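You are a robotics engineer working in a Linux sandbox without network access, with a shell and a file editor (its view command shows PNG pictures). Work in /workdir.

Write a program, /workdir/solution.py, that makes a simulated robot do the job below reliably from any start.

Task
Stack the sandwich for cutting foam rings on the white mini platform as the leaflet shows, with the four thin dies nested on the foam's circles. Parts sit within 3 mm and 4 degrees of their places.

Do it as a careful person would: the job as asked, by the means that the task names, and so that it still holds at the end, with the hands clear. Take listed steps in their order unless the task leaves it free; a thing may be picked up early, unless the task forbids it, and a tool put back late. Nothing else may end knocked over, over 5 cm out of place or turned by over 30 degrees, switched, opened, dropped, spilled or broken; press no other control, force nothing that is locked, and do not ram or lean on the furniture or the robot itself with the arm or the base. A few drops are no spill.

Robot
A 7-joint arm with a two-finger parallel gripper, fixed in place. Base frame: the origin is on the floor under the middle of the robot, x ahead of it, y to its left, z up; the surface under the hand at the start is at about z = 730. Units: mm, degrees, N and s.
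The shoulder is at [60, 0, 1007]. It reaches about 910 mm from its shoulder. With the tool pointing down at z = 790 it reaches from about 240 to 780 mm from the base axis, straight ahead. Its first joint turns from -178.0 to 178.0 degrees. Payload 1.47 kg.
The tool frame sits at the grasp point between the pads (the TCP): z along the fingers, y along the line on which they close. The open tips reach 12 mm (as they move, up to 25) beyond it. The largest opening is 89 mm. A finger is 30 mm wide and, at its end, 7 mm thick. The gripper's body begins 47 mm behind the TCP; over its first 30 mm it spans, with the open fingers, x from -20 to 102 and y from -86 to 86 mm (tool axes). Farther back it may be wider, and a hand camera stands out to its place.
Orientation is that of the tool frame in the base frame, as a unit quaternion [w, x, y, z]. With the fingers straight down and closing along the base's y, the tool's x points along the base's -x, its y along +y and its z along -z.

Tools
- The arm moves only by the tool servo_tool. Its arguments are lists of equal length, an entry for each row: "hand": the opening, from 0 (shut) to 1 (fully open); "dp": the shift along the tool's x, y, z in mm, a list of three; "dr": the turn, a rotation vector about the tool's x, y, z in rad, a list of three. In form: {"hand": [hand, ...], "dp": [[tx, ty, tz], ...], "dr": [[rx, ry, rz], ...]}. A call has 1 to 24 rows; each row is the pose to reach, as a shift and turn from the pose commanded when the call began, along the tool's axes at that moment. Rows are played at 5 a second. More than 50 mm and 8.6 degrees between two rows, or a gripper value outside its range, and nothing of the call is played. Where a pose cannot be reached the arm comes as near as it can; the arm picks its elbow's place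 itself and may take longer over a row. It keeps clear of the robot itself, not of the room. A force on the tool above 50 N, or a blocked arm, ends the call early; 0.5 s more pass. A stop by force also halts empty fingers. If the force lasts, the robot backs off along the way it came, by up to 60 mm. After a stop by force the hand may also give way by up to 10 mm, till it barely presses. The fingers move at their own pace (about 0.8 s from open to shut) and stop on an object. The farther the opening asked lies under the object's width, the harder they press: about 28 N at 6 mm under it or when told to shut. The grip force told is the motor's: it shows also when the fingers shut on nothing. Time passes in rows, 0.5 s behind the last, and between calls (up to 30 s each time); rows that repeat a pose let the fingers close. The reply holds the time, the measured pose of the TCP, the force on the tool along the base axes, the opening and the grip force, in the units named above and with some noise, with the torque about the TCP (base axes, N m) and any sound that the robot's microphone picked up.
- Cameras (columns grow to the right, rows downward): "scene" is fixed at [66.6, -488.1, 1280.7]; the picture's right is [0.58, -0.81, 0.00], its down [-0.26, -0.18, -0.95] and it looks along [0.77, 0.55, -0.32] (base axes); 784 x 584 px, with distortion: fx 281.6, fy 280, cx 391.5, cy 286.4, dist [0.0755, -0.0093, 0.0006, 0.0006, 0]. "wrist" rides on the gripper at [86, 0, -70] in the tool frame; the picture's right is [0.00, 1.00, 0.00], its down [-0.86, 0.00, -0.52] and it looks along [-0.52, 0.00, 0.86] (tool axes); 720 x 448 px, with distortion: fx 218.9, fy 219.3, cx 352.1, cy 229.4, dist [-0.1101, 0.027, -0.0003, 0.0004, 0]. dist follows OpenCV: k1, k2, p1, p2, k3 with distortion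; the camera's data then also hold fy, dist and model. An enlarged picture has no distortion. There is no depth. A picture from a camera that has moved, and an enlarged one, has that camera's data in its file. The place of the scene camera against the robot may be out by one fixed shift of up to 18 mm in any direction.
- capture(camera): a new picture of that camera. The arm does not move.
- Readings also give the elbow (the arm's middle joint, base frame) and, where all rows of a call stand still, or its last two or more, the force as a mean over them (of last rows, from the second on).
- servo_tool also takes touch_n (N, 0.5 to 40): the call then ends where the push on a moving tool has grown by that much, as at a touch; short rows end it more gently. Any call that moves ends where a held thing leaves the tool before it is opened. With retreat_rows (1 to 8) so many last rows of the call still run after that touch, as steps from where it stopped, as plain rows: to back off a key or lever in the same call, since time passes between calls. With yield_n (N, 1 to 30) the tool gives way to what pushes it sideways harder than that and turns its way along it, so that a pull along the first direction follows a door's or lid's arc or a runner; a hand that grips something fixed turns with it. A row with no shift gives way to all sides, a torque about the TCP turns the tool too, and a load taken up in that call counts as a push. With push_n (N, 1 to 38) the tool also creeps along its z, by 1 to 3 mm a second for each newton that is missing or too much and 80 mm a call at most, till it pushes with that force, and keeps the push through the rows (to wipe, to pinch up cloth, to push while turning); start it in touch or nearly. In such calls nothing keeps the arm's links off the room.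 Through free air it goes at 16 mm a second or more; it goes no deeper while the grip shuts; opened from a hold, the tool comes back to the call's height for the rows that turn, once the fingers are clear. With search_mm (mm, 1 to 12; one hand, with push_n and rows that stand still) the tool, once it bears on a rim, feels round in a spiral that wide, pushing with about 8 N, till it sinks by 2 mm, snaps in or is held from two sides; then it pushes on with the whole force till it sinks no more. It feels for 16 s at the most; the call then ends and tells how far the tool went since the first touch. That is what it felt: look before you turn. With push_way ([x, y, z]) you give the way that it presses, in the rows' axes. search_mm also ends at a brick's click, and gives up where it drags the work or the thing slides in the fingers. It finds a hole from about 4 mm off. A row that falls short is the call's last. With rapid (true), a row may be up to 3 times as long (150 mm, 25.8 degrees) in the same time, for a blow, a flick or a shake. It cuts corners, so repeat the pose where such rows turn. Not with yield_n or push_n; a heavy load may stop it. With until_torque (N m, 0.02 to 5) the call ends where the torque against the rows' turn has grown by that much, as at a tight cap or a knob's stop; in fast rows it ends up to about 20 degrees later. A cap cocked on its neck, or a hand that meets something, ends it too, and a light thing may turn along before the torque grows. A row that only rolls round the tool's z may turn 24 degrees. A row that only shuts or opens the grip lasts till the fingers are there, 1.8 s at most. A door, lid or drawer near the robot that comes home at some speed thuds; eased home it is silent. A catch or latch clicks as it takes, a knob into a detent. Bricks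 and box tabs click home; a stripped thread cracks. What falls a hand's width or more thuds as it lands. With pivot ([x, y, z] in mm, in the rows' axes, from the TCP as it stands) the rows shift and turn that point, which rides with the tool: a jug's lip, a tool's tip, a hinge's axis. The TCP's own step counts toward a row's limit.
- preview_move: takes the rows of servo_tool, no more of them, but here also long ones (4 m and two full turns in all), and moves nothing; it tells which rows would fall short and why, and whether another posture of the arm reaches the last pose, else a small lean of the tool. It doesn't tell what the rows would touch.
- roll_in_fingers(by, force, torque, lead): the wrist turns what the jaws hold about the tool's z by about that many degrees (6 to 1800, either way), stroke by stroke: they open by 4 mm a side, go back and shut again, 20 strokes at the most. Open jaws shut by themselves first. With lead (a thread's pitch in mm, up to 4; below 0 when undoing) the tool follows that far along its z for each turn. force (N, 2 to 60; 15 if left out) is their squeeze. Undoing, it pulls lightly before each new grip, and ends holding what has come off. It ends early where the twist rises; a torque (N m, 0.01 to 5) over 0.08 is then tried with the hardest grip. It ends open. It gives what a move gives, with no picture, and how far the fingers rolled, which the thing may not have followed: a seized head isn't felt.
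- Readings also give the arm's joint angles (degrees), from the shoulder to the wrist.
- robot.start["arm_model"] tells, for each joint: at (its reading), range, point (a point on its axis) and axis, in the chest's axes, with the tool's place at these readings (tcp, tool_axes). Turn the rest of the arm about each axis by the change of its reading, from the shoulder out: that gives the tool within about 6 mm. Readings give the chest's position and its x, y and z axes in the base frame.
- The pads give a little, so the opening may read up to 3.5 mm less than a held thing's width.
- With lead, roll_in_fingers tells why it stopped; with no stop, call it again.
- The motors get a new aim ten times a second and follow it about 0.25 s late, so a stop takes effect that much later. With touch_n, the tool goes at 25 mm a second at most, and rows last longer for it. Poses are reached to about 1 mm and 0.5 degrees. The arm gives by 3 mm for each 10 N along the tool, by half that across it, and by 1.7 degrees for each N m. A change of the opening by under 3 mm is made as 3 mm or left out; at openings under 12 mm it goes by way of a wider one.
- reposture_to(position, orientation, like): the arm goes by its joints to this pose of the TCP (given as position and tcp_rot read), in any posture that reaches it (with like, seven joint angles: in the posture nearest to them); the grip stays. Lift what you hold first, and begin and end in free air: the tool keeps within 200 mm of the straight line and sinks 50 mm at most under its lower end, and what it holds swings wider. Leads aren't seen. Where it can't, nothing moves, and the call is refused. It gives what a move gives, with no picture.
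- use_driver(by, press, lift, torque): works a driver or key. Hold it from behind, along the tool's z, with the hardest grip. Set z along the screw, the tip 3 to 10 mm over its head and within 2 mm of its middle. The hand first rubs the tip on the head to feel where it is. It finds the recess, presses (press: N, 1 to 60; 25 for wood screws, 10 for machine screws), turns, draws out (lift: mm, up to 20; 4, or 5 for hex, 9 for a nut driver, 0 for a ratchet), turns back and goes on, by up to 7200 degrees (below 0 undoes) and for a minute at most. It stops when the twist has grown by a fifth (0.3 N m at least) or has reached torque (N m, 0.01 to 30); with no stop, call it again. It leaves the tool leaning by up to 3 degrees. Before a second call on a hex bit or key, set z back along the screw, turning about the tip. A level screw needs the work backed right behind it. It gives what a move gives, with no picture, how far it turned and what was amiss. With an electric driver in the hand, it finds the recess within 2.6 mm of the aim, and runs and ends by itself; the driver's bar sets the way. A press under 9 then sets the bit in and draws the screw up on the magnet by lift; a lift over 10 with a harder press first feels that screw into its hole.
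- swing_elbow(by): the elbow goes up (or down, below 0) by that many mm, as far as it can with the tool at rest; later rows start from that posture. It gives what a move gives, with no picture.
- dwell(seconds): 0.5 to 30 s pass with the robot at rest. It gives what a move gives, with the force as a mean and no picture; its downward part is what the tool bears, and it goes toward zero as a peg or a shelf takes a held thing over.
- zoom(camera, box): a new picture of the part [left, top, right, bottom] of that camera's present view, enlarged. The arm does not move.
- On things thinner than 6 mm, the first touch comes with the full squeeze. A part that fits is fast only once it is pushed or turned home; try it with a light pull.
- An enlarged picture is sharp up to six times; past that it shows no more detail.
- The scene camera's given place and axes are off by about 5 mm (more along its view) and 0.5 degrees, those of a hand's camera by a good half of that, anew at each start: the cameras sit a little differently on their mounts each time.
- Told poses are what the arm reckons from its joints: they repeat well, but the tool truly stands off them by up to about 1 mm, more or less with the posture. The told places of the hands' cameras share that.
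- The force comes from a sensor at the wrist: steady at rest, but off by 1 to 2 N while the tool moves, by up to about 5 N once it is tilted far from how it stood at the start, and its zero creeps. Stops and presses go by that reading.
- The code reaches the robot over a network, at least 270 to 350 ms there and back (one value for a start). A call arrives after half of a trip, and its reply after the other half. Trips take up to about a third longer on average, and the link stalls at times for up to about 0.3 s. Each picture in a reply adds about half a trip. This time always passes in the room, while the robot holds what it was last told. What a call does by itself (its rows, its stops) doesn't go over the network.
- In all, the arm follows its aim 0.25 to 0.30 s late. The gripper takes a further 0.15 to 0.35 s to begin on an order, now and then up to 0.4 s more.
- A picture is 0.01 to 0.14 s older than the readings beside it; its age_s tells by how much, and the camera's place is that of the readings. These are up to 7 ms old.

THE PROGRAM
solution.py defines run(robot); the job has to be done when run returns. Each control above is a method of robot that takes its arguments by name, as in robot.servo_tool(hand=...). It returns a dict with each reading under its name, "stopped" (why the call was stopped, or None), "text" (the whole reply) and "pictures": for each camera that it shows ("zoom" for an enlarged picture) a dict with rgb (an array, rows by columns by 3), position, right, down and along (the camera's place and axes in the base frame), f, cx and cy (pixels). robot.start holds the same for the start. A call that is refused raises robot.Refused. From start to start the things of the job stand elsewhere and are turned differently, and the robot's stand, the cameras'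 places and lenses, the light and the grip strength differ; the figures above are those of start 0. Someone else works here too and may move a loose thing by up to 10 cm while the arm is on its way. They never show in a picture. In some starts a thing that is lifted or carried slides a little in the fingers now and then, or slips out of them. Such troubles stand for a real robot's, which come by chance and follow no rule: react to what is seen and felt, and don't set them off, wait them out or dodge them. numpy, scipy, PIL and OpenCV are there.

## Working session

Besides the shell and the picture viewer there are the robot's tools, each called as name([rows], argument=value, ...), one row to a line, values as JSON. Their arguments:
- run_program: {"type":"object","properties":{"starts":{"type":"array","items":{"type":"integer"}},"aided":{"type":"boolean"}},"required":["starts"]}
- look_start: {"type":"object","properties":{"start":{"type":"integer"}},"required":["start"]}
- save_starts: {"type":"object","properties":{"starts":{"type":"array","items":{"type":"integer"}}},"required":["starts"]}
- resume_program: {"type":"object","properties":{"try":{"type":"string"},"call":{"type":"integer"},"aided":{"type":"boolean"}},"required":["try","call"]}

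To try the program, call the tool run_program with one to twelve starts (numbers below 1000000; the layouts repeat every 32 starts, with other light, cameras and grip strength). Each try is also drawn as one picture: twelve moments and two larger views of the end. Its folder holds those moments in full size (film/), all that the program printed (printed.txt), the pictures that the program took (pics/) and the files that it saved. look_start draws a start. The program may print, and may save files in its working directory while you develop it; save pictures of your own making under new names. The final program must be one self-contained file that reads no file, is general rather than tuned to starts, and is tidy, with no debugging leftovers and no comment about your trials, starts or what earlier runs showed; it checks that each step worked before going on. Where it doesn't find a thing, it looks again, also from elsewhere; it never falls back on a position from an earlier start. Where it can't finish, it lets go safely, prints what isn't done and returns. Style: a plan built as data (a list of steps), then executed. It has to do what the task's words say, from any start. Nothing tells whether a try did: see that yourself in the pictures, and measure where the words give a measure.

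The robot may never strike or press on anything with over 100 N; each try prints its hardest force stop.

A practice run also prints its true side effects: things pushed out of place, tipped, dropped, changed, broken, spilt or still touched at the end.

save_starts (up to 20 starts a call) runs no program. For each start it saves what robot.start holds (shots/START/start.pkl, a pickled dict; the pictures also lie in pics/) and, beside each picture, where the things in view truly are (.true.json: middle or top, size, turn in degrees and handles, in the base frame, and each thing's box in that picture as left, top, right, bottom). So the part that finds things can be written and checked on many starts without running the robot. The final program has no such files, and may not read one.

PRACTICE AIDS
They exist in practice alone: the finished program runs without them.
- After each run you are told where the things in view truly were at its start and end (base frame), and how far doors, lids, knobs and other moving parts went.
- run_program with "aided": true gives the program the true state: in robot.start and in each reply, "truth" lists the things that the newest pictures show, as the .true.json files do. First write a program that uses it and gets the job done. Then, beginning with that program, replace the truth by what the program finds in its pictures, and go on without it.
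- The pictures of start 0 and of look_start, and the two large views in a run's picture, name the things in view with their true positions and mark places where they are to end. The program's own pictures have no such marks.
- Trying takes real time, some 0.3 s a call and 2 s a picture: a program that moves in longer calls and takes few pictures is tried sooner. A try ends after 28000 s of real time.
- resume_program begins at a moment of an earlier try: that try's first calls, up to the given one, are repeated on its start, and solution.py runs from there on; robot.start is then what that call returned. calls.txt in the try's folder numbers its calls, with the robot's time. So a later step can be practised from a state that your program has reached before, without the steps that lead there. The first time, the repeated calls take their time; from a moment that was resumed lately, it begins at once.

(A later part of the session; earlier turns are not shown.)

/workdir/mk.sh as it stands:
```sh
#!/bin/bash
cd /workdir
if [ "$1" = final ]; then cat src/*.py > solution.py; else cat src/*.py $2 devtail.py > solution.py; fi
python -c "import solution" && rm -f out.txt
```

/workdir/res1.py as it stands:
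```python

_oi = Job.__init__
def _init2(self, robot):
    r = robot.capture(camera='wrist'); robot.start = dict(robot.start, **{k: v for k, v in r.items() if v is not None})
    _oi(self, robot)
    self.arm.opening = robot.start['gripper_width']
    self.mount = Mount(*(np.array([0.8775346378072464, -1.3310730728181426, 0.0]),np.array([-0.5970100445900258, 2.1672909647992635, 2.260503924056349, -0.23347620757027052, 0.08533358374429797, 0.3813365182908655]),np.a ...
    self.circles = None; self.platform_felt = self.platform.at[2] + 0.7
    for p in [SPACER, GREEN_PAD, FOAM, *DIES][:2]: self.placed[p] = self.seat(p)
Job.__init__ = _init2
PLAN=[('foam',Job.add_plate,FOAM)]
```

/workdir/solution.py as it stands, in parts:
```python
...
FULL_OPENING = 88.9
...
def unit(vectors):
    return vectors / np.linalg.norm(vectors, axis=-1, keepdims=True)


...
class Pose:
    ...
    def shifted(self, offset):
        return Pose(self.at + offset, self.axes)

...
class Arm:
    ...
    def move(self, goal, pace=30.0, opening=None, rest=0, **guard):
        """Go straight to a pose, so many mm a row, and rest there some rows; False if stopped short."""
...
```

```bash
cd /workdir && cat src/e_arm.py
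```

```text
# ---------------------------------------------------------------- the arm

def pointing_down(yaw, lean=0.0):
    """Tool axes with the fingers down, leaning toward yaw, and the camera on that side."""
    return turn("z", yaw) @ np.diag([1.0, -1.0, -1.0]) @ turn("y", lean)


def tip_corners(opening):
    """The two corners of the fingertips in the tool's axes; the tips draw back as the jaws open."""
    reach = math.sqrt(55.0 ** 2 - (opening / 2 - 9.0) ** 2) - 30.1
    return np.array([[-FINGER_HALF_WIDTH, 0.0, reach], [FINGER_HALF_WIDTH, 0.0, reach]])


def within_reach(tool):
    wrist = tool.local(SHOULDER) + np.array([0.0, 0.0, 247.0])
    return math.hypot(wrist[2], math.hypot(wrist[0], wrist[1]) - 76.0) < 636.0


@dataclass(frozen=True)
class Stance:
    """How the hand stands to something of a given width."""
    yaw: float
    lean: float
    width: float

    @staticmethod
    def reaching(place, yaw, width):
        """The most upright stance in which the arm gets to a place and well above it."""
        stances = [Stance(yaw, lean, width) for lean in LEANS]
        return next((s for s in stances if within_reach(s.tool(place, place.at[2] + 33.0))), stances[-1])

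    def tool(self, place, tip_height):
        """The tool's pose with the jaws on both sides of a place and their lowest corners at a height."""
        axes = pointing_down(self.yaw, self.lean)
        inset = GRIP_DEPTH * math.tan(math.radians(45.0 - self.lean)) if self.lean else FINGER_HALF_WIDTH
        corner = place.at_height(tip_height).at - inset * turn("z", self.yaw)[:, 0]
        return Pose(corner - axes @ tip_corners(self.width)[0], axes)


class Arm:
    """Straight moves, the jaws and the hand camera."""

    def __init__(self, robot):
        self.robot = robot
        self.reading = robot.start
        self.aim = self.pose
        self.opening = FULL_OPENING
        self.lens = robot.start["pictures"]["wrist"]
        self.camera_on_tool = self.pose.inverse().carrying(told_camera(self.lens))

    @property
    def pose(self):
        w, x, y, z = self.reading["tcp_rot"]
        return Pose(np.array(self.reading["position"], float), Rotation.from_quat([x, y, z, w]).as_matrix())

    @property
    def tip_height(self):
        return float(self.pose.world(tip_corners(self.reading["gripper_width"]))[:, 2].min())

    def grips(self, part):
        return self.opening + 0.4 < self.reading["gripper_width"] < part.width + 3.5

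    def reposture(self, goal):
        """Go by the joints to a pose, with the elbow up and the wrist unwound; straight, if that is refused."""
        heading = bearing(goal.at - SHOULDER)
        x, y, z, w = Rotation.from_matrix(goal.axes).as_quat().tolist()
        try:
            self.reading = self.robot.reposture_to(position=goal.at.tolist(), orientation=[w, x, y, z],
                                                   like=[heading, 0.0, 0.0, 110.0, 0.0, 65.0, wrap(heading - goal.yaw)])
            self.aim = self.pose
        except self.robot.Refused:
            self.move(goal)

    def move(self, goal, pace=30.0, opening=None, rest=0, **guard):
        """Go straight to a pose, so many mm a row, and rest there some rows; False if stopped short."""
        self.opening = self.opening if opening is None else min(opening, FULL_OPENING)
        while True:
            way = self.aim.inverse().carrying(goal)
            change = np.concatenate([way.at, Rotation.from_matrix(way.axes).as_rotvec(degrees=True)])
            needed = max(1, math.ceil(np.linalg.norm(change[:3]) / pace), math.ceil(np.linalg.norm(change[3:]) / 6.0))
            count = min(needed, 24 - rest)
            rows = np.outer(np.minimum(np.arange(1, count + rest + 1), count) / needed, change)
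            self.reading = self.robot.servo_tool(hand=[self.opening / FULL_OPENING] * len(rows), dp=rows[:, :3].tolist(),
                                                 dr=np.radians(rows[:, 3:]).tolist(), **guard)
            self.aim = self.aim.moved(rows[-1])
            if self.reading["stopped"] or np.linalg.norm(self.aim.at - self.pose.at) > 4.0:
                self.aim = self.pose
                return False
            if count == needed:
                return True

    def raise_to(self, tip_height, pace=15.0, rest=0):
        """Go straight up or down until the fingertips are at a height."""
        level = self.aim.world(tip_corners(self.reading["gripper_width"]))[:, 2].min()
        return self.move(self.aim.shifted((tip_height - level) * UP), pace, rest=rest)

    def feel_down(self, lowest):
        """Sink slowly to a light touch, or till the fingertips are at a height; their height then."""
        self.move(self.aim.shifted((lowest - self.tip_height) * UP), 1.2, touch_n=2.5)
        return self.tip_height

    def set_jaws(self, opening):
        self.move(self.aim, opening=opening, rest=4)

    def picture(self, points=None):
        """A picture from the hand camera, enlarged around these points if there are any."""
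        if points is not None:
            camera = self.pose.carrying(self.camera_on_tool)
            lens = dict(self.lens, position=camera.at, **dict(zip(("right", "down", "along"), camera.axes.T)))
            size = np.array(lens["rgb"].shape[1::-1], float)
            pixels = np.clip(View(lens, Mount.as_told()).pixels(points), 0.0, size)
            half = size / 2 * np.clip(np.max(np.ptp(pixels, axis=0) / size), 1 / 6, 1.0)
            middle = np.clip((pixels.min(axis=0) + pixels.max(axis=0)) / 2, half, size - half)
            if half[0] < 0.45 * size[0]:
                box = np.round([middle - half, middle + half]).astype(int).ravel().tolist()
                return self.robot.zoom(camera="wrist", box=box)["pictures"]["zoom"]
        return self.robot.capture(camera="wrist")["pictures"]["wrist"]
```

```bash
cd /workdir && cat src/f_job.py
```

```text
# ---------------------------------------------------------------- the job

class Trouble(Exception):
    """A step that cannot be finished."""


@dataclass
class Hold:
    """A part in the jaws."""
    part: Part
    stance: Stance
    in_hand: Pose                   # its pose in the tool's axes


class Job:
    def __init__(self, robot):
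        self.arm = Arm(robot)
        self.start = robot.start
        self.mount = Mount.as_told()
        self.board = None
        self.platform = None
        self.platform_felt = None   # the fingertips' height when they touch the platform
        self.circles = None         # the middle of the foam's print
        self.likely = {}            # for each part, the places where it may lie
        self.origin = {}            # for each part, the place that it was taken from
        self.placed = {}            # for each part in the sandwich, its pose
        self.hold = None

    # ---- looking

    def look(self, points=None):
        return View(self.arm.picture(points), self.mount)

    def go(self, goal, **how):
        if not self.arm.move(goal, **how):
            raise Trouble(f"the arm does not get to {np.round(goal.at).tolist()}")

    def over_board(self, x, y, height, yaw=0.0, lean=0.0):
        return Pose(self.board.world([x, y, height]), pointing_down(self.board.yaw + yaw, lean))

    def clear_height(self):
        """Make sure that the fingertips are above everything on the board."""
        if self.arm.tip_height < self.board.at[2] + 36.0:
            self.arm.raise_to(self.board.at[2] + 42.0)

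    def stance_for(self, part, place):
        turned = 0.0 if part.is_ring else wrap(place.yaw - self.board.yaw, 180.0)
        return Stance.reaching(place, self.board.yaw + turned, part.width)

    def look_over(self, part, place, margin, aside=0.0):
        """An enlarged picture of a place, from right above it or so far to its left."""
        self.clear_height()
        tool = self.stance_for(part, place).tool(place, self.board.at[2] + 48.0)
        self.arm.move(tool.shifted(aside * self.board.axes[:, 1]), opening=part.width + 30.0)
        return self.look(place.world(outline(part, margin)))

    def first_views(self):
        """The pictures of the start, then new ones around the robot."""
        yield View(self.start["pictures"]["wrist"], self.mount)
        yield View(self.start["pictures"]["scene"], self.mount)
        for heading in (0.0, 50.0, -50.0):
            self.arm.reposture(Pose(turn("z", heading) @ [450.0, 0.0, TABLE_Z + 300.0], pointing_down(heading, 15.0)))
            yield self.look()

    def measure_board(self):
        """Find the board, and from its grid the camera's true place on the hand."""
        stations = [OVERVIEW, (-28.0, 0.0, 103.0, 50.0, 0.0), (-28.0, 0.0, 103.0, -50.0, 0.0),
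                    (-28.0, 0.0, 93.0, 0.0, 28.0), (-28.0, 0.0, 73.0, 0.0, 0.0)]
        for view in self.first_views():
            self.board = find_board(view)
            if self.board is None:
                continue
            self.arm.reposture(self.over_board(-148.0, 0.0, 253.0))
            pictures, places = [self.start["pictures"]["wrist"]], [np.array(self.start["position"])]
            for station in stations:
                self.arm.move(self.over_board(*station))
                pictures.append(self.arm.picture())
                places.append(self.arm.pose.at)
                if station is OVERVIEW:
                    self.board = find_board(View(pictures[-1], self.mount)) or self.board
            measured = calibrate(pictures[1:], told_shift(pictures, places), self.board)
            if measured:
                self.mount, self.board = measured
                return
            self.arm.raise_to(TABLE_Z + 250.0, 30.0)
        raise Trouble("the board is not to be seen")

    def is_loose(self, pose):
        """Whether a place is on the board and off the sandwich."""
        def covers(thing, size):
            return np.all(np.abs(thing.local(pose.at)[:2]) < np.array(size) / 2)
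        return covers(self.board, BOARD[:2]) and not (self.platform and covers(self.platform, PLATE))

    def candidates(self, view, part, middle, reach, yaws, rest=REST_HEIGHT, cell=1.0):
        """Scored poses where a part may lie near a place, resting so far over the board."""
        plane = middle.at_height(self.board.at[2] + (0.0 if part is PLATFORM else rest) + part.thickness)
        peaks = [peak for peak in search(view, part, plane, np.array(reach), yaws, cell) if self.is_loose(peak[1])]
        if part.look == "white":
            peaks = [peak for peak in peaks if has_guides(view, self.board, peak[1]) == (part is PLATFORM)]
        return peaks

    def survey(self):
        """From high up, note where the platform and each part seem to be."""
        self.arm.move(self.over_board(*OVERVIEW))
        reach = np.array([BOARD[0] / 2, BOARD[1] / 6])
        thirds = [self.board.shifted(y * self.board.axes[:, 1]) for y in (-2 * reach[1], 0.0, 2 * reach[1])]
        views = [self.look(third.world(rectangle(*2 * reach + [0.0, 80.0], 40.0, 0.0)[0])) for third in thirds]
        for part in (PLATFORM, SPACER, GREEN_PAD, FOAM, *DIES, CLEAR_PAD):
            peaks = [peak for view, third in zip(views, thirds)
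                     for peak in self.candidates(view, part, third, reach, (-6.0, 0.0, 6.0))]
            taken = [poses[0] for poses in self.likely.values() if poses]
            self.likely[part] = [pose for _, pose in best_apart(peaks, 15.0)
                                 if all(gap(pose, other) > 40.0 for other in taken)][:2]

    def guesses(self, part):
        """Places worth a close look: those noted, then what shows from other viewpoints."""
        noted = self.likely.pop(part, [])
        yield from noted
        last_seen = self.board.local(noted[0].at)[1] if noted else 0.0
        for x, lean in ((-40.0, 20.0), (-110.0, 30.0)):
            for y in sorted((-240.0, 0.0, 240.0), key=lambda side: abs(side - last_seen)):
                self.clear_height()
                self.arm.move(self.over_board(x, y, 120.0, lean=lean), opening=FULL_OPENING)
                view, middle = self.look(), self.board.shifted(y * self.board.axes[:, 1])
                peaks = [peak for rest in (REST_HEIGHT, 0.0) for peak in
                         self.candidates(view, part, middle, (150.0, 160.0), np.arange(-90.0, 90.0, 5.0), rest, 1.5)]
                yield from (pose for score, pose in best_apart(peaks, 15.0)[:2] if score > 0.2)

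    def inspect(self, part, guess):
        """The part's exact pose, seen from close by, or None if it is not near the guess."""
        for _ in range(3):
            view = self.look_over(part, guess, 18.0)
            peaks = [peak for rest in (REST_HEIGHT, 0.0) for peak in
                     self.candidates(view, part, guess, (16.0, 16.0), np.arange(-12.0, 13.0, 3.0), rest)[:1]]
            rough = [pose for score, pose in peaks if score > 0.4]
            share, pose = best_fit(fit_part(view, part, start) for start in rough)
            if not part.is_ring and share < 0.8:
                askew = best_fit(fit_askew(view, part, start) for start in rough)
                share, pose = askew if askew[0] > share + 0.2 else (share, pose)
            if share < (0.35 if part is CLEAR_PAD else 0.6):
                return None
            if gap(pose, guess) < 8.0:
                return pose
            guess = Pose.level(*pose.at, pose.yaw)
        return None

    def locate(self, part):
        for guess in self.guesses(part):
            pose = self.inspect(part, guess)
            if pose is not None:
                return pose
        raise Trouble(f"the {part.name} is not to be seen")

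    def find_platform(self):
        pose = self.locate(PLATFORM)
        self.platform = Pose.level(*pose.at[:2], self.board.at[2] + PLATFORM.thickness,
                                   self.board.yaw + wrap(pose.yaw - self.board.yaw, 180.0))
        self.platform_felt = self.feel_stack()
        if abs(self.platform_felt - self.platform.at[2]) > 3.0:
            raise Trouble("the platform is not felt where it is seen")

    def find_circles(self):
        foam = self.placed[FOAM]
        for aside in (0.0, 25.0, -25.0):
            share, self.circles = fit_print(self.look_over(DIES[-1], foam, 6.0, aside), foam, DIES)
            if share > 0.5:
                return
        raise Trouble("the foam's circles are not to be seen")

    # ---- holding

    def grip(self, part, place, stance):
        """Close the jaws on a part's edges and lift it; False if it is not in the jaws after that."""
        self.arm.set_jaws(part.width - part.squeeze)
        if self.arm.grips(part):
            tool = self.arm.pose
            centred = place.at - tool.local(place.at)[1] * tool.axes[:, 1]
            self.hold = Hold(part, stance, tool.inverse().carrying(Pose.level(*centred, stance.yaw)))
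            self.arm.raise_to(self.board.at[2] + 40.0, 10.0)
        return self.still_held(part)

    def pick(self, part, place):
        """Take a part from where it lies, after feeling the board beside it; False if that fails."""
        arm, stance = self.arm, self.stance_for(part, place)
        self.origin[part], self.likely[part] = place, [place]
        if not arm.move(stance.tool(place, place.at[2] + 8.0), 15.0, opening=part.width + 13.0):
            return False
        floor = arm.feel_down(self.board.at[2] - 5.0)
        if floor > self.board.at[2] + 3.0:
            return False
        arm.move(stance.tool(place, floor + max(place.at[2] - self.board.at[2] - GRIP_DEPTH, 0.2)), rest=1)
        return self.grip(part, place, stance)

    def push(self, part, place, shift, floor):
        """Shift a part across its width with one fingertip, which slides on a floor of the given height."""
        play = 4.0
        yaw = self.board.yaw + wrap(bearing(shift) + 90.0 - self.board.yaw, 180.0)
        stance = Stance.reaching(place, yaw, part.width + np.linalg.norm(shift) + 2 * play)
        self.go(stance.tool(place.shifted(shift / 2), self.board.at[2] + 30.0), opening=stance.width, rest=3)
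        if self.arm.feel_down(floor - 3.0) < floor + 3.0:
            self.arm.move(self.arm.aim.shifted(shift + play * unit(shift)), 1.0, rest=2, push_n=1.5, touch_n=10.0)

    def still_held(self, part):
        """Whether the part is in the jaws; if not, they open."""
        if not self.arm.grips(part):
            self.hold = None
            self.arm.set_jaws(part.width + 13.0)
        return self.hold is not None

    @property
    def held_pose(self):
        return self.arm.pose.carrying(self.hold.in_hand)

    def see_held(self, view=None):
        """The held part's pose now, from a picture if it shows well enough."""
        view = view or self.look(self.held_pose.world(outline(self.hold.part, 10.0)))
        share, pose = fit_held(view, self.hold.part, self.held_pose)
        if share > 0.45:
            self.hold.in_hand = self.arm.pose.inverse().carrying(pose)
        return self.held_pose

    def carry(self, place, tip_height):
        """Bring the held part over a place and lower the fingertips to a height; False if it gets lost."""
        part = self.hold.part
        self.see_held()
        stance = Stance(self.stance_for(part, place).yaw, self.hold.stance.lean, part.width)
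        tool = stance.tool(place, self.arm.tip_height)
        arrived = self.arm.move(tool.shifted((place.at - tool.carrying(self.hold.in_hand).at) * LEVEL))
        if not self.still_held(part):
            return False
        if not arrived:
            raise Trouble(f"the arm does not get the {part.name} to its place")
        self.arm.raise_to(tip_height, 8.0)
        return self.still_held(part)

    def release(self):
        self.arm.set_jaws(self.hold.part.width + 10.0)
        self.hold = None
        self.clear_height()

    def put_back(self):
        """Set the held part down where it was taken from."""
        origin = self.origin[self.hold.part]
        self.clear_height()
        if self.carry(origin, origin.at[2] + 8.0):
            self.arm.feel_down(self.board.at[2])
            self.release()

    # ---- the plates

    @property
    def stack_top(self):
        """The height of the topmost plate in the sandwich."""
        return self.platform.at[2] + sum(part.thickness for part in self.placed if not part.is_ring)

    def seat(self, part):
        """Where a part's top face is to end up."""
        lift = DIES[0].thickness if part is CLEAR_PAD else 0.0
        return (self.circles if part.is_ring else self.platform).at_height(self.stack_top + lift + part.thickness)

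    def as_felt(self, height):
        """The fingertips' height when they touch something of this height over the platform."""
        return height + self.platform_felt - self.platform.at[2]

    def feel_stack(self):
        """The fingertips' height when they touch the middle of the sandwich."""
        stance = Stance.reaching(self.platform, self.platform.yaw, 20.0)
        self.clear_height()
        self.go(stance.tool(self.platform, self.platform.at[2] + GUIDE_HEIGHT + 8.0), opening=stance.width, rest=3)
        return self.arm.feel_down(self.stack_top - 4.0)

    def lay_plate(self, part):
        """Set the held plate down between the guides."""
        arm, seat = self.arm, self.seat(part)
        if not self.carry(seat, self.platform.at[2] + GUIDE_HEIGHT + 2.0):
            return
        for _ in range(4):
            error = (seat.at - (self.held_pose if part.is_faint else self.see_held()).at) * LEVEL
            if np.linalg.norm(error) < 0.7:
                break
            arm.move(arm.aim.shifted(0.8 * error), rest=1)
            if not self.still_held(part):
                return
        arm.feel_down(self.stack_top - 1.0)
        self.release()

    def plate_sits(self, part):
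        """Whether a plate lies down between the guides. The clear pad hardly shows there, so it is only felt."""
        seat = self.seat(part)
        if abs(self.feel_stack() - self.as_felt(seat.at[2])) > 1.5:
            return False
        if part is CLEAR_PAD:
            return True
        for aside in (0.0, 25.0):
            view = self.look_over(part, seat, 14.0, aside)
            share, pose = fit_part(view, part, seat)
            if share > 0.5 and has_colour(view, part, seat):
                return gap(pose, seat) < 2.8 and abs(wrap(pose.yaw - seat.yaw)) < 3.0
        return False

    def settle_plate(self, part):
        """Whether a plate sits. If it has caught on the guides, the jaws square it or take it back."""
        seat = self.seat(part)
        stance = self.stance_for(part, seat)
        for _ in range(2):
            if self.plate_sits(part):
                return True
            self.clear_height()
            self.go(stance.tool(seat, self.board.at[2] + 40.0), opening=part.width + 18.0, rest=3)
            self.arm.move(stance.tool(seat, self.as_felt(self.stack_top) + 0.5), 2.0, touch_n=2.5)
            if self.grip(part, seat.at_height(self.stack_top + GRIP_DEPTH), stance):
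                self.put_back()
                return False
        return self.plate_sits(part)

    def locate_level(self, part):
        """A loose plate's pose. One that leans on something is first pushed up onto it."""
        for _ in range(TRIES):
            pose = self.locate(part)
            slope = pose.axes[2, 1]
            level = Pose.level(*pose.at, pose.yaw)
            if abs(slope) < 0.1:
                return level
            shift = math.copysign(14.0, slope) * level.axes[:, 1]
            self.push(part, level, shift, self.board.at[2])
            self.likely[part] = [level.shifted(shift)]
        raise Trouble(f"the {part.name} lies askew")

    def add_plate(self, part):
        for _ in range(TRIES):
            if self.pick(part, self.locate_level(part)):
                self.lay_plate(part)
                if self.settle_plate(part):
                    self.placed[part] = self.seat(part)
                    return
        raise Trouble(f"the {part.name} does not sit between the guides")

    # ---- the dies

    def nest_die(self, part):
        """Line the held die up with its circle, just over the foam, and let it go."""
        arm = self.arm
        if not self.carry(self.seat(part), self.stack_top + 6.0):
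            return
        arm.raise_to(arm.feel_down(self.stack_top - 3.0) + 1.5, rest=1)
        inner = [pose for die, pose in self.placed.items() if die.is_ring]
        leeway = 0.3 * (inner[-1].at - self.circles.at) if inner else np.zeros(3)
        for attempt in range(8):
            if not self.still_held(part):
                return
            view = self.look(np.vstack([self.circles.world(outline(DIES[-1], 4.0)),
                                        self.held_pose.world(outline(part, 6.0))]))
            error = (self.see_circles(view, DIES[DIES.index(part):]).at + leeway - self.see_held(view).at) * LEVEL
            if np.linalg.norm(error) < 0.4 + 0.08 * attempt:
                break
            arm.move(arm.aim.shifted(0.8 * error), rest=1)
        self.release()

    def see_circles(self, view, uncovered):
        """The middle of the foam's print as it shows in this picture, or else as it was found."""
        share, circles = fit_print(view, self.circles, uncovered)
        return circles if share > 0.3 else self.circles

    def see_die(self, view, part):
        """A die's pose on the foam, measured from the print in the same picture, or None."""
        peaks = search(view, part, self.circles.at_height(self.circles.at[2] + part.thickness), np.array([16.0, 16.0]))
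        share, pose = best_fit(fit_part(view, part, start) for _, start in peaks[:2])
        uncovered = [die for die in DIES if die not in self.placed and die is not part]
        return pose.shifted(self.circles.at - self.see_circles(view, uncovered).at) if share > 0.42 else None

    def push_die(self, part, pose):
        """Push a die toward its circle, along a diagonal so that both fingers stay on the foam."""
        way = self.circles.at - pose.at
        diagonals = unit(np.array([[1.0, 1.0, 0.0], [1.0, -1.0, 0.0]])) @ self.platform.axes.T
        diagonal = diagonals[np.argmax(np.abs(diagonals @ way))]
        self.push(part, pose, way @ diagonal * diagonal, self.stack_top)

    def settle_die(self, part):
        """The die's pose once it lies on its circle, or None if it is not on the foam."""
        for attempt in range(TRIES + 1):
            views = (self.look_over(DIES[-1], self.circles, 12.0, aside) for aside in (0.0, 25.0))
            pose = next(filter(None, (self.see_die(view, part) for view in views)), None)
            if pose is None or gap(pose, self.circles) < (1.8 if attempt < TRIES else 2.8):
                return pose
            self.push_die(part, pose)
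        raise Trouble(f"the {part.name} lies off its circle")

    def add_die(self, part):
        for _ in range(TRIES):
            if self.pick(part, self.locate(part)):
                self.nest_die(part)
                pose = self.settle_die(part)
                if pose is not None:
                    self.placed[part] = pose
                    return
        raise Trouble(f"the {part.name} does not get onto the foam")

    # ---- the end

    def check_dies(self):
        """Through the clear pad, see that every die is still on its circle."""
        astray = list(DIES)
        for aside in (0.0, 25.0, -25.0):
            view = self.look_over(DIES[-1], self.circles, 12.0, aside)
            poses = {die: self.see_die(view, die) for die in astray}
            astray = [die for die, pose in poses.items() if pose is None or gap(pose, self.circles) > 3.0]
            if not astray:
                return
        raise Trouble("not seen on its circle: " + ", ".join(die.name for die in astray))

    def withdraw(self):
        """Put back what is held, and take the hand away."""
        if self.board is None:
            return
        try:
            if self.hold is not None:
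                self.put_back()
        except Trouble:
            self.arm.feel_down(self.board.at[2])
            self.release()
        self.clear_height()
        self.arm.move(self.over_board(-100.0, 0.0, 200.0), opening=FULL_OPENING)


PLAN = [
    ("measure the board", Job.measure_board),
    ("survey the parts", Job.survey),
    ("find the white platform", Job.find_platform),
    ("lay the black card spacer", Job.add_plate, SPACER),
    ("lay the green pad", Job.add_plate, GREEN_PAD),
    ("lay the foam strip", Job.add_plate, FOAM),
    ("find the foam's circles", Job.find_circles),
    ("nest the tiny die", Job.add_die, DIES[0]),
    ("nest the small die", Job.add_die, DIES[1]),
    ("nest the medium die", Job.add_die, DIES[2]),
    ("nest the large die", Job.add_die, DIES[3]),
    ("lay the clear pad", Job.add_plate, CLEAR_PAD),
    ("check the dies", Job.check_dies),
]


def run(robot):
    job = Job(robot)
    for done, (_, action, *arguments) in enumerate(PLAN):
        try:
            action(job, *arguments)
        except (Trouble, robot.Refused) as trouble:
            print(f"Stopped: {trouble}. Not done: {', '.join(step[0] for step in PLAN[done:])}.")
            break
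    else:
        print("The sandwich is stacked.")
    job.withdraw()
```

```bash
cd /workdir && cp -r src src_v3 && python - <<'E'
p='src/f_job.py'
s=open(p).read()
s=s.replace("            if not part.is_ring and share < 0.8:\n","            if part.look not in (\"copper\", \"clear\") and share < 0.8:\n")
open(p,'w').write(s)
E
cat mkres.py; cat faults.py; cat devtail.py; cat stats.py; ls runs | tail -20
```

```text
import pickle,sys,numpy as np
d,nplaced,body=sys.argv[1],int(sys.argv[2]),sys.argv[3]
D=pickle.load(open(d+'/log2.pkl','rb'))
R=lambda t:'('+','.join('np.array(%r)'%np.asarray(x).tolist() for x in t)+')'
open('res1.py','w').write(f'''
_oi = Job.__init__
def _init2(self, robot):
    r = robot.capture(camera='wrist'); robot.start = dict(robot.start, **{{k: v for k, v in r.items() if v is not None}})
    _oi(self, robot)
    self.arm.opening = robot.start['gripper_width']
    self.mount = Mount(*{R(D['mount'])}); self.board = Pose(*{R(D['board'])}); self.platform = Pose(*{R(D['platform'])})
    self.circles = {'Pose(*%s)'%R(D['circles']) if D['circles'] else None}; self.platform_felt = self.platform.at[2] + 0.7
    for p in [SPACER, GREEN_PAD, FOAM, *DIES][:{nplaced}]: self.placed[p] = self.seat(p)
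Job.__init__ = _init2
{body}
''')
# fault injection for testing the recovery
import random as _rnd
_seen = set(); _R = {}
_lay = Job.lay_plate; _nest = Job.nest_die; _surv = Job.survey; _rel = Job.release
def survey(self):
    _surv(self); _R['r'] = _rnd.Random(int(self.start['position'][0] * 10))
    for p in _R['r'].sample(list(self.likely), 3): self.likely[p] = []
Job.survey = survey
def lay_plate(self, part):
    if part in _seen: return _lay(self, part)
    _seen.add(part); r = _R['r']
    off = r.choice([(4, 0), (-5, 0), (8, 0), (-9, 0), (0, 4), (0, -6), (5, 5)])
    _say('FAULT', part.name, str(off))
    keep = self.platform
    self.platform = keep.moved(np.array([*off, 0, 0, 0, 0.]))
    try: _lay(self, part)
    finally: self.platform = keep
Job.lay_plate = lay_plate
def release(self):
    part = self.hold.part
    if part.is_ring and part not in _seen:
        _seen.add(part); r = _R['r']; a = r.uniform(0, 6.28); d = r.choice([2.5, 4, 6])
        _say('FAULT', part.name, f'{d} at {math.degrees(a):.0f}')
        self.arm.move(self.arm.aim.shifted(np.array([d * math.cos(a), d * math.sin(a), 1.0])), rest=1)
    _rel(self)
Job.release = release


# ======== development logging (not part of the final program)
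import pickle as _pk, functools as _ft, time as _tm
_OUT = open('out.txt', 'w'); _LOG = []; _TR = {}; _S = dict(depth=0, job=None)
np.set_printoptions(precision=1, suppress=True, linewidth=200)
def _fmt(x):
    if isinstance(x, Pose):
        j = _S['job']
        if j is not None and j.platform is not None:
            l = j.platform.local(x.at); return f"<{l[0]:.1f} {l[1]:.1f} z{x.at[2]:.1f} y{wrap(x.yaw-j.platform.yaw,180):.1f} t{math.degrees(math.acos(min(1.0, abs(x.axes[2, 2])))):.1f}>"
        return f"<{x.at[0]:.1f} {x.at[1]:.1f} z{x.at[2]:.1f} y{x.yaw:.1f} t{math.degrees(math.acos(min(1.0, abs(x.axes[2, 2])))):.1f}>"
    if isinstance(x, Part): return x.name.split()[0]
    if isinstance(x, View): return f"#{x.picture.get('n')}"
    if isinstance(x, (float, np.floating)): return f"{x:.2f}"
    if isinstance(x, (list, tuple)): return '[' + ' '.join(map(_fmt, x[:3])) + ']'
    if isinstance(x, (Job, Arm, np.ndarray)): return ''
    return str(x)
def _say(*a): print('  ' * _S['depth'] + ' '.join(a), file=_OUT, flush=True)
def _truth(part):
    t = _TR.get({'foam': 'marked'}.get(part.name.split()[0], part.name.split()[0]))
    if not t: return ''
    return ' TRUE' + _fmt(Pose.level(*t['centre'][:2], sum(t['foot_top_z']) / 2 + part.thickness / 2, t['yaw'] + 90)) + f"t{t['tilt']}"
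def _wrap(f, head=False):
    @_ft.wraps(f)
    def g(*a, **k):
        if head: _say('>', f.__name__, *map(_fmt, a)); _S['depth'] += 1
        try: r = f(*a, **k)
        finally:
            if head: _S['depth'] -= 1
        parts = [x for x in a if isinstance(x, Part)]
        extra = _truth(parts[0]) if parts and f.__name__.startswith('fit') else ''
        if f.__name__ == 'set_jaws': extra = f" w={a[0].reading['gripper_width']} f={a[0].reading['finger_force']} tip={a[0].tip_height:.1f} t={a[0].reading['clock']}"
        if not head or r is not None: _say(f.__name__, *([] if head else map(_fmt, a[:3])), '->', _fmt(r) + extra)
        return r
    return g
for _n in ('fit_part', 'fit_held', 'fit_print', 'fit_askew'): globals()[_n] = _wrap(globals()[_n])
for _n in _HEADS if '_HEADS' in globals() else [n for n in vars(Job) if n in ('add_plate', 'add_die', 'inspect', 'pick', 'lay_plate', 'nest_die', 'plate_sits', 'settle_die', 'push', 'settle_plate', 'put_back', 'check_dies', 'find_circles', 'see_die', 'find_platform')]: setattr(Job, _n, _wrap(getattr(Job, _n), True))
Job.candidates = _wrap(Job.candidates)
Arm.feel_down = _wrap(Arm.feel_down); Arm.set_jaws = _wrap(Arm.set_jaws)
PLAN = [(s[0], getattr(Job, s[1].__name__), *s[2:]) for s in PLAN]
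class _Robot:
    def __init__(s, r):
        s._r = r; s.start = r.start; s.Refused = r.Refused; s.n = 0; s.last = r.start
        for t in r.start.get('truth', []): _TR[t['name'].split()[0]] = t
    def __getattr__(s, name):
        def call(**k):
            r = getattr(s._r, name)(**k); s.n += 1
            for t in r.get('truth', []) or []: _TR[t['name'].split()[0]] = t
            if 'position' in r: s.last = r
            if name in ('zoom', 'capture'):
                p = list(r['pictures'].values())[0]; p['n'] = s.n
                _LOG.append(dict(tag=s.n, pic=p, position=s.last['position'], tcp_rot=s.last['tcp_rot'], width=s.last['gripper_width'], truth=dict(_TR)))
            if r.get('stopped') and 'as much as was asked' not in r['stopped']: _say(f"!! call {s.n}", name, r['stopped'], str(r.get('position')))
            if r.get('sound'): _say(f"!! call {s.n} sound", str(r['sound']))
            return r
        return call
_move = Arm.move
def _mv(self, goal, *a, **k):
    r = _move(self, goal, *a, **k)
    if not r and not self.reading['stopped']: _say('!! SHORT', _fmt(goal), _fmt(self.pose), str(self.reading['joint angles']))
    return r
Arm.move = _mv
_init = Job.__init__
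def _ji(self, robot): _init(self, robot); _S['job'] = self
Job.__init__ = _ji
_run = run
def run(robot):
    try: _run(_Robot(robot))
    finally:
        j = _S['job']
        P = lambda p: None if p is None else (p.at, p.axes)
        for e in _LOG: e['pic'] = {k: v for k, v in e['pic'].items() if k != 'rgb'}
        _pk.dump(dict(log=_LOG, mount=(j.mount.shift, j.mount.change, j.mount.gains), board=P(j.board), platform=P(j.platform), circles=P(j.circles)), open('log2.pkl', 'wb'))
        _say('clock', str(j.arm.reading['clock']))
import sys,re,glob,collections,numpy as np
Q=collections.defaultdict(list)
for d in sorted(sum([glob.glob(f'runs/{a}_*') for a in sys.argv[1:]],[])):
    t=open(d+'/out.txt').read().splitlines()
    n=lambda w:sum(l.strip().startswith(w) for l in t)
    ev=[l.strip()[:110] for l in t if '!!' in l or re.search(r'(sits|pick|plate|die) -> \[?False|> push|> put_back',l)]
    print(d[5:],'picks',n('> pick'),'inspects',n('> inspect'),'held',n('fit_held'),t[-1],*ev[:6],sep=' ')
    ctx=''
    for l in t:
        s=l.strip()
        if s.startswith('>'): ctx=s.split()[1]
        m=re.match(r'(fit_\w+|candidates)\s+#\d+ (\w*).*-> \[\[?(\d\.\d+)',s)
        if m: Q[(m[1],ctx,m[2])].append((float(m[3]),d[-6:]))
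        m=re.match(r'set_jaws\s+(57|54).00.* f=(\S+)',s)
        if m: Q[('force','',m[1])].append((float(m[2]),d[-6:]))
print('; '.join(f"{k[0][4:8]}.{k[1][:7]}.{k[2]} {min(v)[0]}@{min(v)[1].split('t')[-1]}/{np.median([x[0] for x in v]):.2f}" for k,v in sorted(Q.items())))
020_start75
021_start0
021_start1
021_start2
022_start76
022_start77
022_start78
022_start79
022_start80
022_start81
022_start82
022_start83
022_start84
022_start85
022_start86
022_start87
023_start55
023_start86
024_start1
025_start1
```

```bash
cd /workdir && python mkres.py runs/016_start1 3 "PLAN=[('settle',Job.settle_die,DIES[0])]"; ./mk.sh dev res1.py; sed -n 190,210p runs/016_start1/calls.txt | cut -c1-200
```

```text
190 371.7 s zoom
191 373.3 s servo_tool
192 373.6 s zoom
193 375.2 s servo_tool
194 375.6 s zoom
195 377.2 s servo_tool
196 377.6 s zoom
197 379.1 s servo_tool
198 379.5 s zoom
199 381.1 s servo_tool
200 383.4 s servo_tool
201 384.7 s servo_tool
202 386.4 s servo_tool
203 386.7 s zoom
204 390.4 s servo_tool
205 393.3 s servo_tool
206 395.8 s servo_tool
207 397.0 s servo_tool
208 399.9 s servo_tool
209 400.3 s zoom
210 404.0 s servo_tool
```

resume_program(try="016_start1", call=202, aided=true)

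```text
start 1: the program ran to its end; ended at 447 s after 28 calls; force stops 0; side effects: none; picture: runs/026_start1/film.png
truly, at the start (base frame, mm): black card spacer middle [542.0, -220.0, 756.0], turned -90.0 degrees; green mini pad middle [542.0, 130.0, 757.0], turned -90.0 degrees; marked foam strip middle [542.0, -320.0, 757.0], turned -90.0 degrees; tiny copper circle die middle [580.0, -410.0, 757.0], turned -90.0 degrees; small copper circle die middle [505.0, 220.0, 757.0], turned -90.0 degrees; medium copper circle die middle [505.0, -410.0, 757.0], turned -90.0 degrees; large copper circle die middle [580.0, 220.0, 757.0], turned -90.0 degrees; clear mini pad middle [542.0, 30.0, 757.0], turned -90.0 degrees; white mini platform middle [542.0, -95.0, 752.0], turned -90.0 degrees; thin die board middle [570.0, -95.0, 750.0], turned -90.0 degrees
truly, at the end (base frame, mm): green mini pad middle [543.0, -95.0, 759.0], turned -90.0 degrees; marked foam strip middle [542.0, -94.0, 762.0], turned -90.0 degrees; tiny copper circle die middle [541.0, -94.0, 764.0], turned -90.0 degrees; small copper circle die middle [505.0, 220.0, 757.0], turned -90.0 degrees; medium copper circle die middle [505.0, -410.0, 757.0], turned -90.0 degrees; large copper circle die middle [580.0, 220.0, 757.0], turned -90.0 degrees; clear mini pad middle [542.0, 30.0, 757.0], turned -90.0 degrees; white mini platform middle [542.0, -95.0, 752.0], turned -90.0 degrees; thin die board middle [570.0, -95.0, 750.0], turned -90.0 degrees; die sandwich leaflet middle [841.0, -199.0, 863.0], turned -93.0 degrees
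The sandwich is stacked.
```

```bash
cd /workdir && cat runs/026_start1/out.txt | cut -c1-170
```

```text
> settle_die  tiny
  > see_die  #3 tiny
    fit_part #3 tiny <-3.1 -5.6 z764.0 y-0.0 t0.0> -> [1.00 <-3.7 -5.6 z764.1 y-0.0 t0.0>] TRUE<-2.4 -4.7 z764.0 y-0.0 t0.0>t0
    fit_print #3 <-0.1 0.4 z763.0 y-0.0 t0.0> [small medium large] -> [0.89 <-0.2 0.0 z763.4 y-0.0 t0.0>]
  see_die -> <-3.6 -5.3 z763.8 y-0.0 t0.0>
  > push  tiny <-3.6 -5.3 z763.8 y-0.0 t0.0>  763.31
    feel_down  760.31 -> 763.26
  > see_die  #9 tiny
    fit_part #9 tiny <-0.1 -2.6 z764.0 y-0.0 t0.0> -> [1.00 <-0.3 -2.2 z764.1 y-0.0 t0.0>] TRUE<0.6 -1.7 z764.0 y-0.0 t0.0>t0
    fit_print #9 <-0.1 0.4 z763.0 y-0.0 t0.0> [small medium large] -> [1.00 <0.2 0.7 z763.2 y-0.0 t0.0>]
  see_die -> <-0.6 -2.5 z763.9 y-0.0 t0.0>
  > push  tiny <-0.6 -2.5 z763.9 y-0.0 t0.0>  763.31
    feel_down  760.31 -> 762.75
  > see_die  #15 tiny
    fit_part #15 tiny <0.9 -1.6 z764.0 y-0.0 t0.0> -> [1.00 <0.4 -1.9 z764.1 y-0.0 t0.0>] TRUE<1.6 -1.7 z764.0 y-0.0 t0.0>t0
    fit_print #15 <-0.1 0.4 z763.0 y-0.0 t0.0> [small medium large] -> [1.00 <0.5 0.6 z763.0 y-0.0 t0.0>]
  see_die -> <-0.2 -2.1 z764.1 y-0.0 t0.0>
  > push  tiny <-0.2 -2.1 z764.1 y-0.0 t0.0>  763.31
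    feel_down  760.31 -> 763.05
  > see_die  #21 tiny
    fit_part #21 tiny <0.9 -1.6 z764.0 y-0.0 t0.0> -> [1.00 <0.6 -1.4 z764.1 y-0.0 t0.0>] TRUE<1.6 -0.7 z764.0 y-0.0 t0.0>t0
    fit_print #21 <-0.1 0.4 z763.0 y-0.0 t0.0> [small medium large] -> [1.00 <0.0 0.3 z763.2 y-0.0 t0.0>]
  see_die -> <0.5 -1.4 z763.9 y-0.0 t0.0>
  > push  tiny <0.5 -1.4 z763.9 y-0.0 t0.0>  763.31
    feel_down  760.31 -> 762.83
  > see_die  #27 tiny
    fit_part #27 tiny <-1.1 0.4 z764.0 y-0.0 t0.0> -> [1.00 <-1.5 0.5 z764.1 y-0.0 t0.0>] TRUE<-0.4 1.3 z764.0 y-0.0 t0.0>t0
    fit_print #27 <-0.1 0.4 z763.0 y-0.0 t0.0> [small medium large] -> [1.00 <-0.1 0.4 z763.3 y-0.0 t0.1>]
  see_die -> <-1.4 0.4 z763.9 y-0.0 t0.0>
settle_die -> <-1.4 0.4 z763.9 y-0.0 t0.0>
clock 446.6
```

```bash
cd /workdir && grep -n -A16 "def push_die" src_v2/f_job.py; grep -h -B1 -A7 "> push" runs/019_*/out.txt | grep -E "push|see_die ->" | cut -c1-120 | head -50; tail -30 runs/026_start1/calls.txt | cut -c1-120
```

```text
348:    def push_die(self, part, pose):
349-        """Push a die toward its circle with one finger, along a diagonal so that both fingers stay on the foam."""
350-        play, way = 4.0, self.circles.at - pose.at
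351-        yaw = max(self.platform.yaw + np.array([-45.0, 45.0]), key=lambda yaw: abs(way @ turn("z", yaw)[:, 1]))
352-        across = turn("z", yaw)[:, 1]
353-        shift = way @ across * across
354-        stance = Stance(yaw, 0.0, part.width + np.linalg.norm(shift) + 2 * play)
355-        self.go(stance.tool(pose.shifted(shift / 2), self.platform.at[2] + GUIDE_HEIGHT + 3.0),
356-                opening=stance.width, rest=3)
357-        self.arm.feel_down(self.stack_top - 2.0)
358-        self.arm.move(self.arm.aim.shifted(shift + play * unit(shift)), 1.0, rest=2, push_n=1.5)
359-
360-    def settle_die(self, part):
361-        """The die's pose once it lies on its circle, or None if it is not on the foam."""
362-        for attempt in range(TRIES + 1):
363-            views = (self.look_over(DIES[-1], self.circles, 12.0, aside) for aside in (0.0, 25.0))
364-            pose = next(filter(None, (self.see_die(view, part) for view in views)), None)
    see_die -> <-6.7 1.7 z764.3 y-0.0 t0.1>
    > push_die  tiny <-6.7 1.7 z764.3 y-0.0 t0.1>
    see_die -> <-3.7 -1.2 z764.2 y-0.0 t0.1>
    > push_die  tiny <-3.7 -1.2 z764.2 y-0.0 t0.1>
    see_die -> <-2.2 0.2 z764.3 y-0.0 t0.1>
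    see_die -> <-1.7 2.0 z764.3 y-0.0 t0.0>
    > push_die  small <-1.7 2.0 z764.3 y-0.0 t0.0>
    see_die -> <-0.8 1.2 z764.5 y-0.0 t0.1>
    see_die -> <2.5 1.1 z764.5 y-0.0 t0.0>
    > push_die  medium <2.5 1.1 z764.5 y-0.0 t0.0>
    see_die -> <0.8 -0.6 z764.4 y-0.0 t0.1>
    see_die -> <2.2 0.6 z764.9 y-0.0 t0.0>
    > push_die  large <2.2 0.6 z764.9 y-0.0 t0.0>
    see_die -> <0.4 -1.4 z764.8 y-0.0 t0.0>
    see_die -> <0.4 -5.5 z763.6 y0.0 t0.0>
    > push_die  tiny <0.4 -5.5 z763.6 y0.0 t0.0>
    see_die -> <-2.5 -2.6 z763.8 y0.0 t0.0>
    > push_die  tiny <-2.5 -2.6 z763.8 y0.0 t0.0>
    see_die -> <-1.4 -1.2 z763.8 y0.0 t0.0>
    see_die -> <-7.3 -1.7 z763.5 y0.0 t0.1>
    > push_die  small <-7.3 -1.7 z763.5 y0.0 t0.1>
    see_die -> <-5.9 -0.2 z763.4 y0.0 t0.1>
    > push_die  small <-5.9 -0.2 z763.4 y0.0 t0.1>
    see_die -> <-5.1 0.4 z763.7 y0.0 t0.1>
    > push_die  small <-5.1 0.4 z763.7 y0.0 t0.1>
    see_die -> <-3.5 -0.7 z763.6 y0.0 t0.0>
    > push_die  small <-3.5 -0.7 z763.6 y0.0 t0.0>
    see_die -> <-3.0 -0.1 z763.6 y0.0 t0.0>
    see_die -> <-3.6 5.7 z763.4 y0.0 t0.0>
    > push_die  medium <-3.6 5.7 z763.4 y0.0 t0.0>
    see_die -> <-1.2 2.1 z763.5 y0.0 t0.0>
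    > push_die  medium <-1.2 2.1 z763.5 y0.0 t0.0>
    see_die -> <-0.7 1.7 z763.6 y0.0 t0.0>
    > push_die  medium <-0.7 1.7 z763.6 y0.0 t0.0>
    see_die -> <-2.1 0.3 z763.6 y0.0 t0.0>
    see_die -> <-0.9 -2.2 z763.9 y0.0 t0.0>
    > push_die  large <-0.9 -2.2 z763.9 y0.0 t0.0>
    see_die -> <-0.2 -1.8 z764.0 y0.0 t0.0>
    see_die -> <5.0 4.0 z763.2 y0.0 t0.0>
    > push_die  tiny <5.0 4.0 z763.2 y0.0 t0.0>
    see_die -> <0.4 -0.7 z763.3 y0.0 t0.0>
    see_die -> <2.2 -0.4 z763.3 y0.0 t0.0>
    > push_die  small <2.2 -0.4 z763.3 y0.0 t0.0>
    see_die -> <1.1 0.6 z763.3 y0.0 t0.0>
    see_die -> <-1.1 -1.8 z763.2 y0.0 t0.0>
    > push_die  medium <-1.1 -1.8 z763.2 y0.0 t0.0>
    see_die -> <0.3 -0.8 z763.2 y0.0 t0.0>
    see_die -> <2.1 -3.5 z763.4 y0.0 t0.0>
    > push_die  large <2.1 -3.5 z763.4 y0.0 t0.0>
    see_die -> <-0.4 -0.8 z763.3 y0.0 t0.0>
201 384.7 s servo_tool
202 386.4 s servo_tool
203 386.7 s capture
204 388.0 s servo_tool
205 388.4 s zoom
206 391.7 s servo_tool
207 395.6 s servo_tool
208 399.1 s servo_tool
209 400.4 s servo_tool
210 402.9 s servo_tool
211 403.2 s zoom
212 406.6 s servo_tool
213 410.5 s servo_tool
214 413.2 s servo_tool
215 414.5 s servo_tool
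216 417.0 s servo_tool
217 417.4 s zoom
218 420.7 s servo_tool
219 424.3 s servo_tool
220 426.8 s servo_tool
221 428.1 s servo_tool
222 430.6 s servo_tool
223 430.9 s zoom
224 434.2 s servo_tool
225 437.8 s servo_tool
226 440.3 s servo_tool
227 441.6 s servo_tool
228 444.1 s servo_tool
229 444.5 s zoom
230 446.6 s servo_tool
```

```bash
cd /workdir && python - <<'E'
p='src/f_job.py'
s=open(p).read()
s=s.replace("""        play = 4.0
""","""        play, lag = 4.0, 0.6
""")
s=s.replace("""            self.arm.move(self.arm.aim.shifted(shift + play * unit(shift)), 1.0, rest=2, push_n=1.5, touch_n=10.0)
""","""            stroke = shift + (play + lag) * unit(shift)
            self.arm.move(self.arm.aim.shifted(stroke), 1.0, rest=2, push_n=1.5, touch_n=10.0)
""")
open(p,'w').write(s)
E
./mk.sh final; awk 'length>120{print FILENAME":"FNR": "length}' solution.py; python -m pyflakes solution.py 2>&1 | head; python - <<'E'
import ast,re
src=open('/workdir/solution.py').read()
t=ast.parse(src)
names=[]
for n in ast.walk(t):
    if isinstance(n,(ast.FunctionDef,ast.ClassDef)): names.append(n.name)
for n in t.body:
    if isinstance(n,ast.Assign):
        for x in n.targets:
            if isinstance(x,ast.Name): names.append(x.id)
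for n in set(names):
    c=len(re.findall(r'\b'+n+r'\b',src))
    if c<2: print('unused',n)
E
grep -n -i -E "open\(|pickle|truth|trial|start [0-9]" solution.py
```

```text
solution.py:658: 121
python3.13: No module named pyflakes
```

```bash
cd /workdir && python - <<'E'
p='src/e_arm.py'
s=open(p).read()
old="""            self.reading = self.robot.servo_tool(hand=[self.opening / FULL_OPENING] * len(rows), dp=rows[:, :3].tolist(),
                                                 dr=np.radians(rows[:, 3:]).tolist(), **guard)
"""
new="""            self.reading = self.robot.servo_tool(hand=[self.opening / FULL_OPENING] * len(rows),
                                                 dp=rows[:, :3].tolist(), dr=np.radians(rows[:, 3:]).tolist(), **guard)
"""
assert old in s
s=s.replace(old,new)
open(p,'w').write(s)
E
./mk.sh final; awk 'length>120{print FILENAME":"FNR": "length}' solution.py; wc solution.py; md5sum solution.py
```

```text
 1147  6132 52933 solution.py
9c69ae331a8546ba00139005f61e3eaf  solution.py
```

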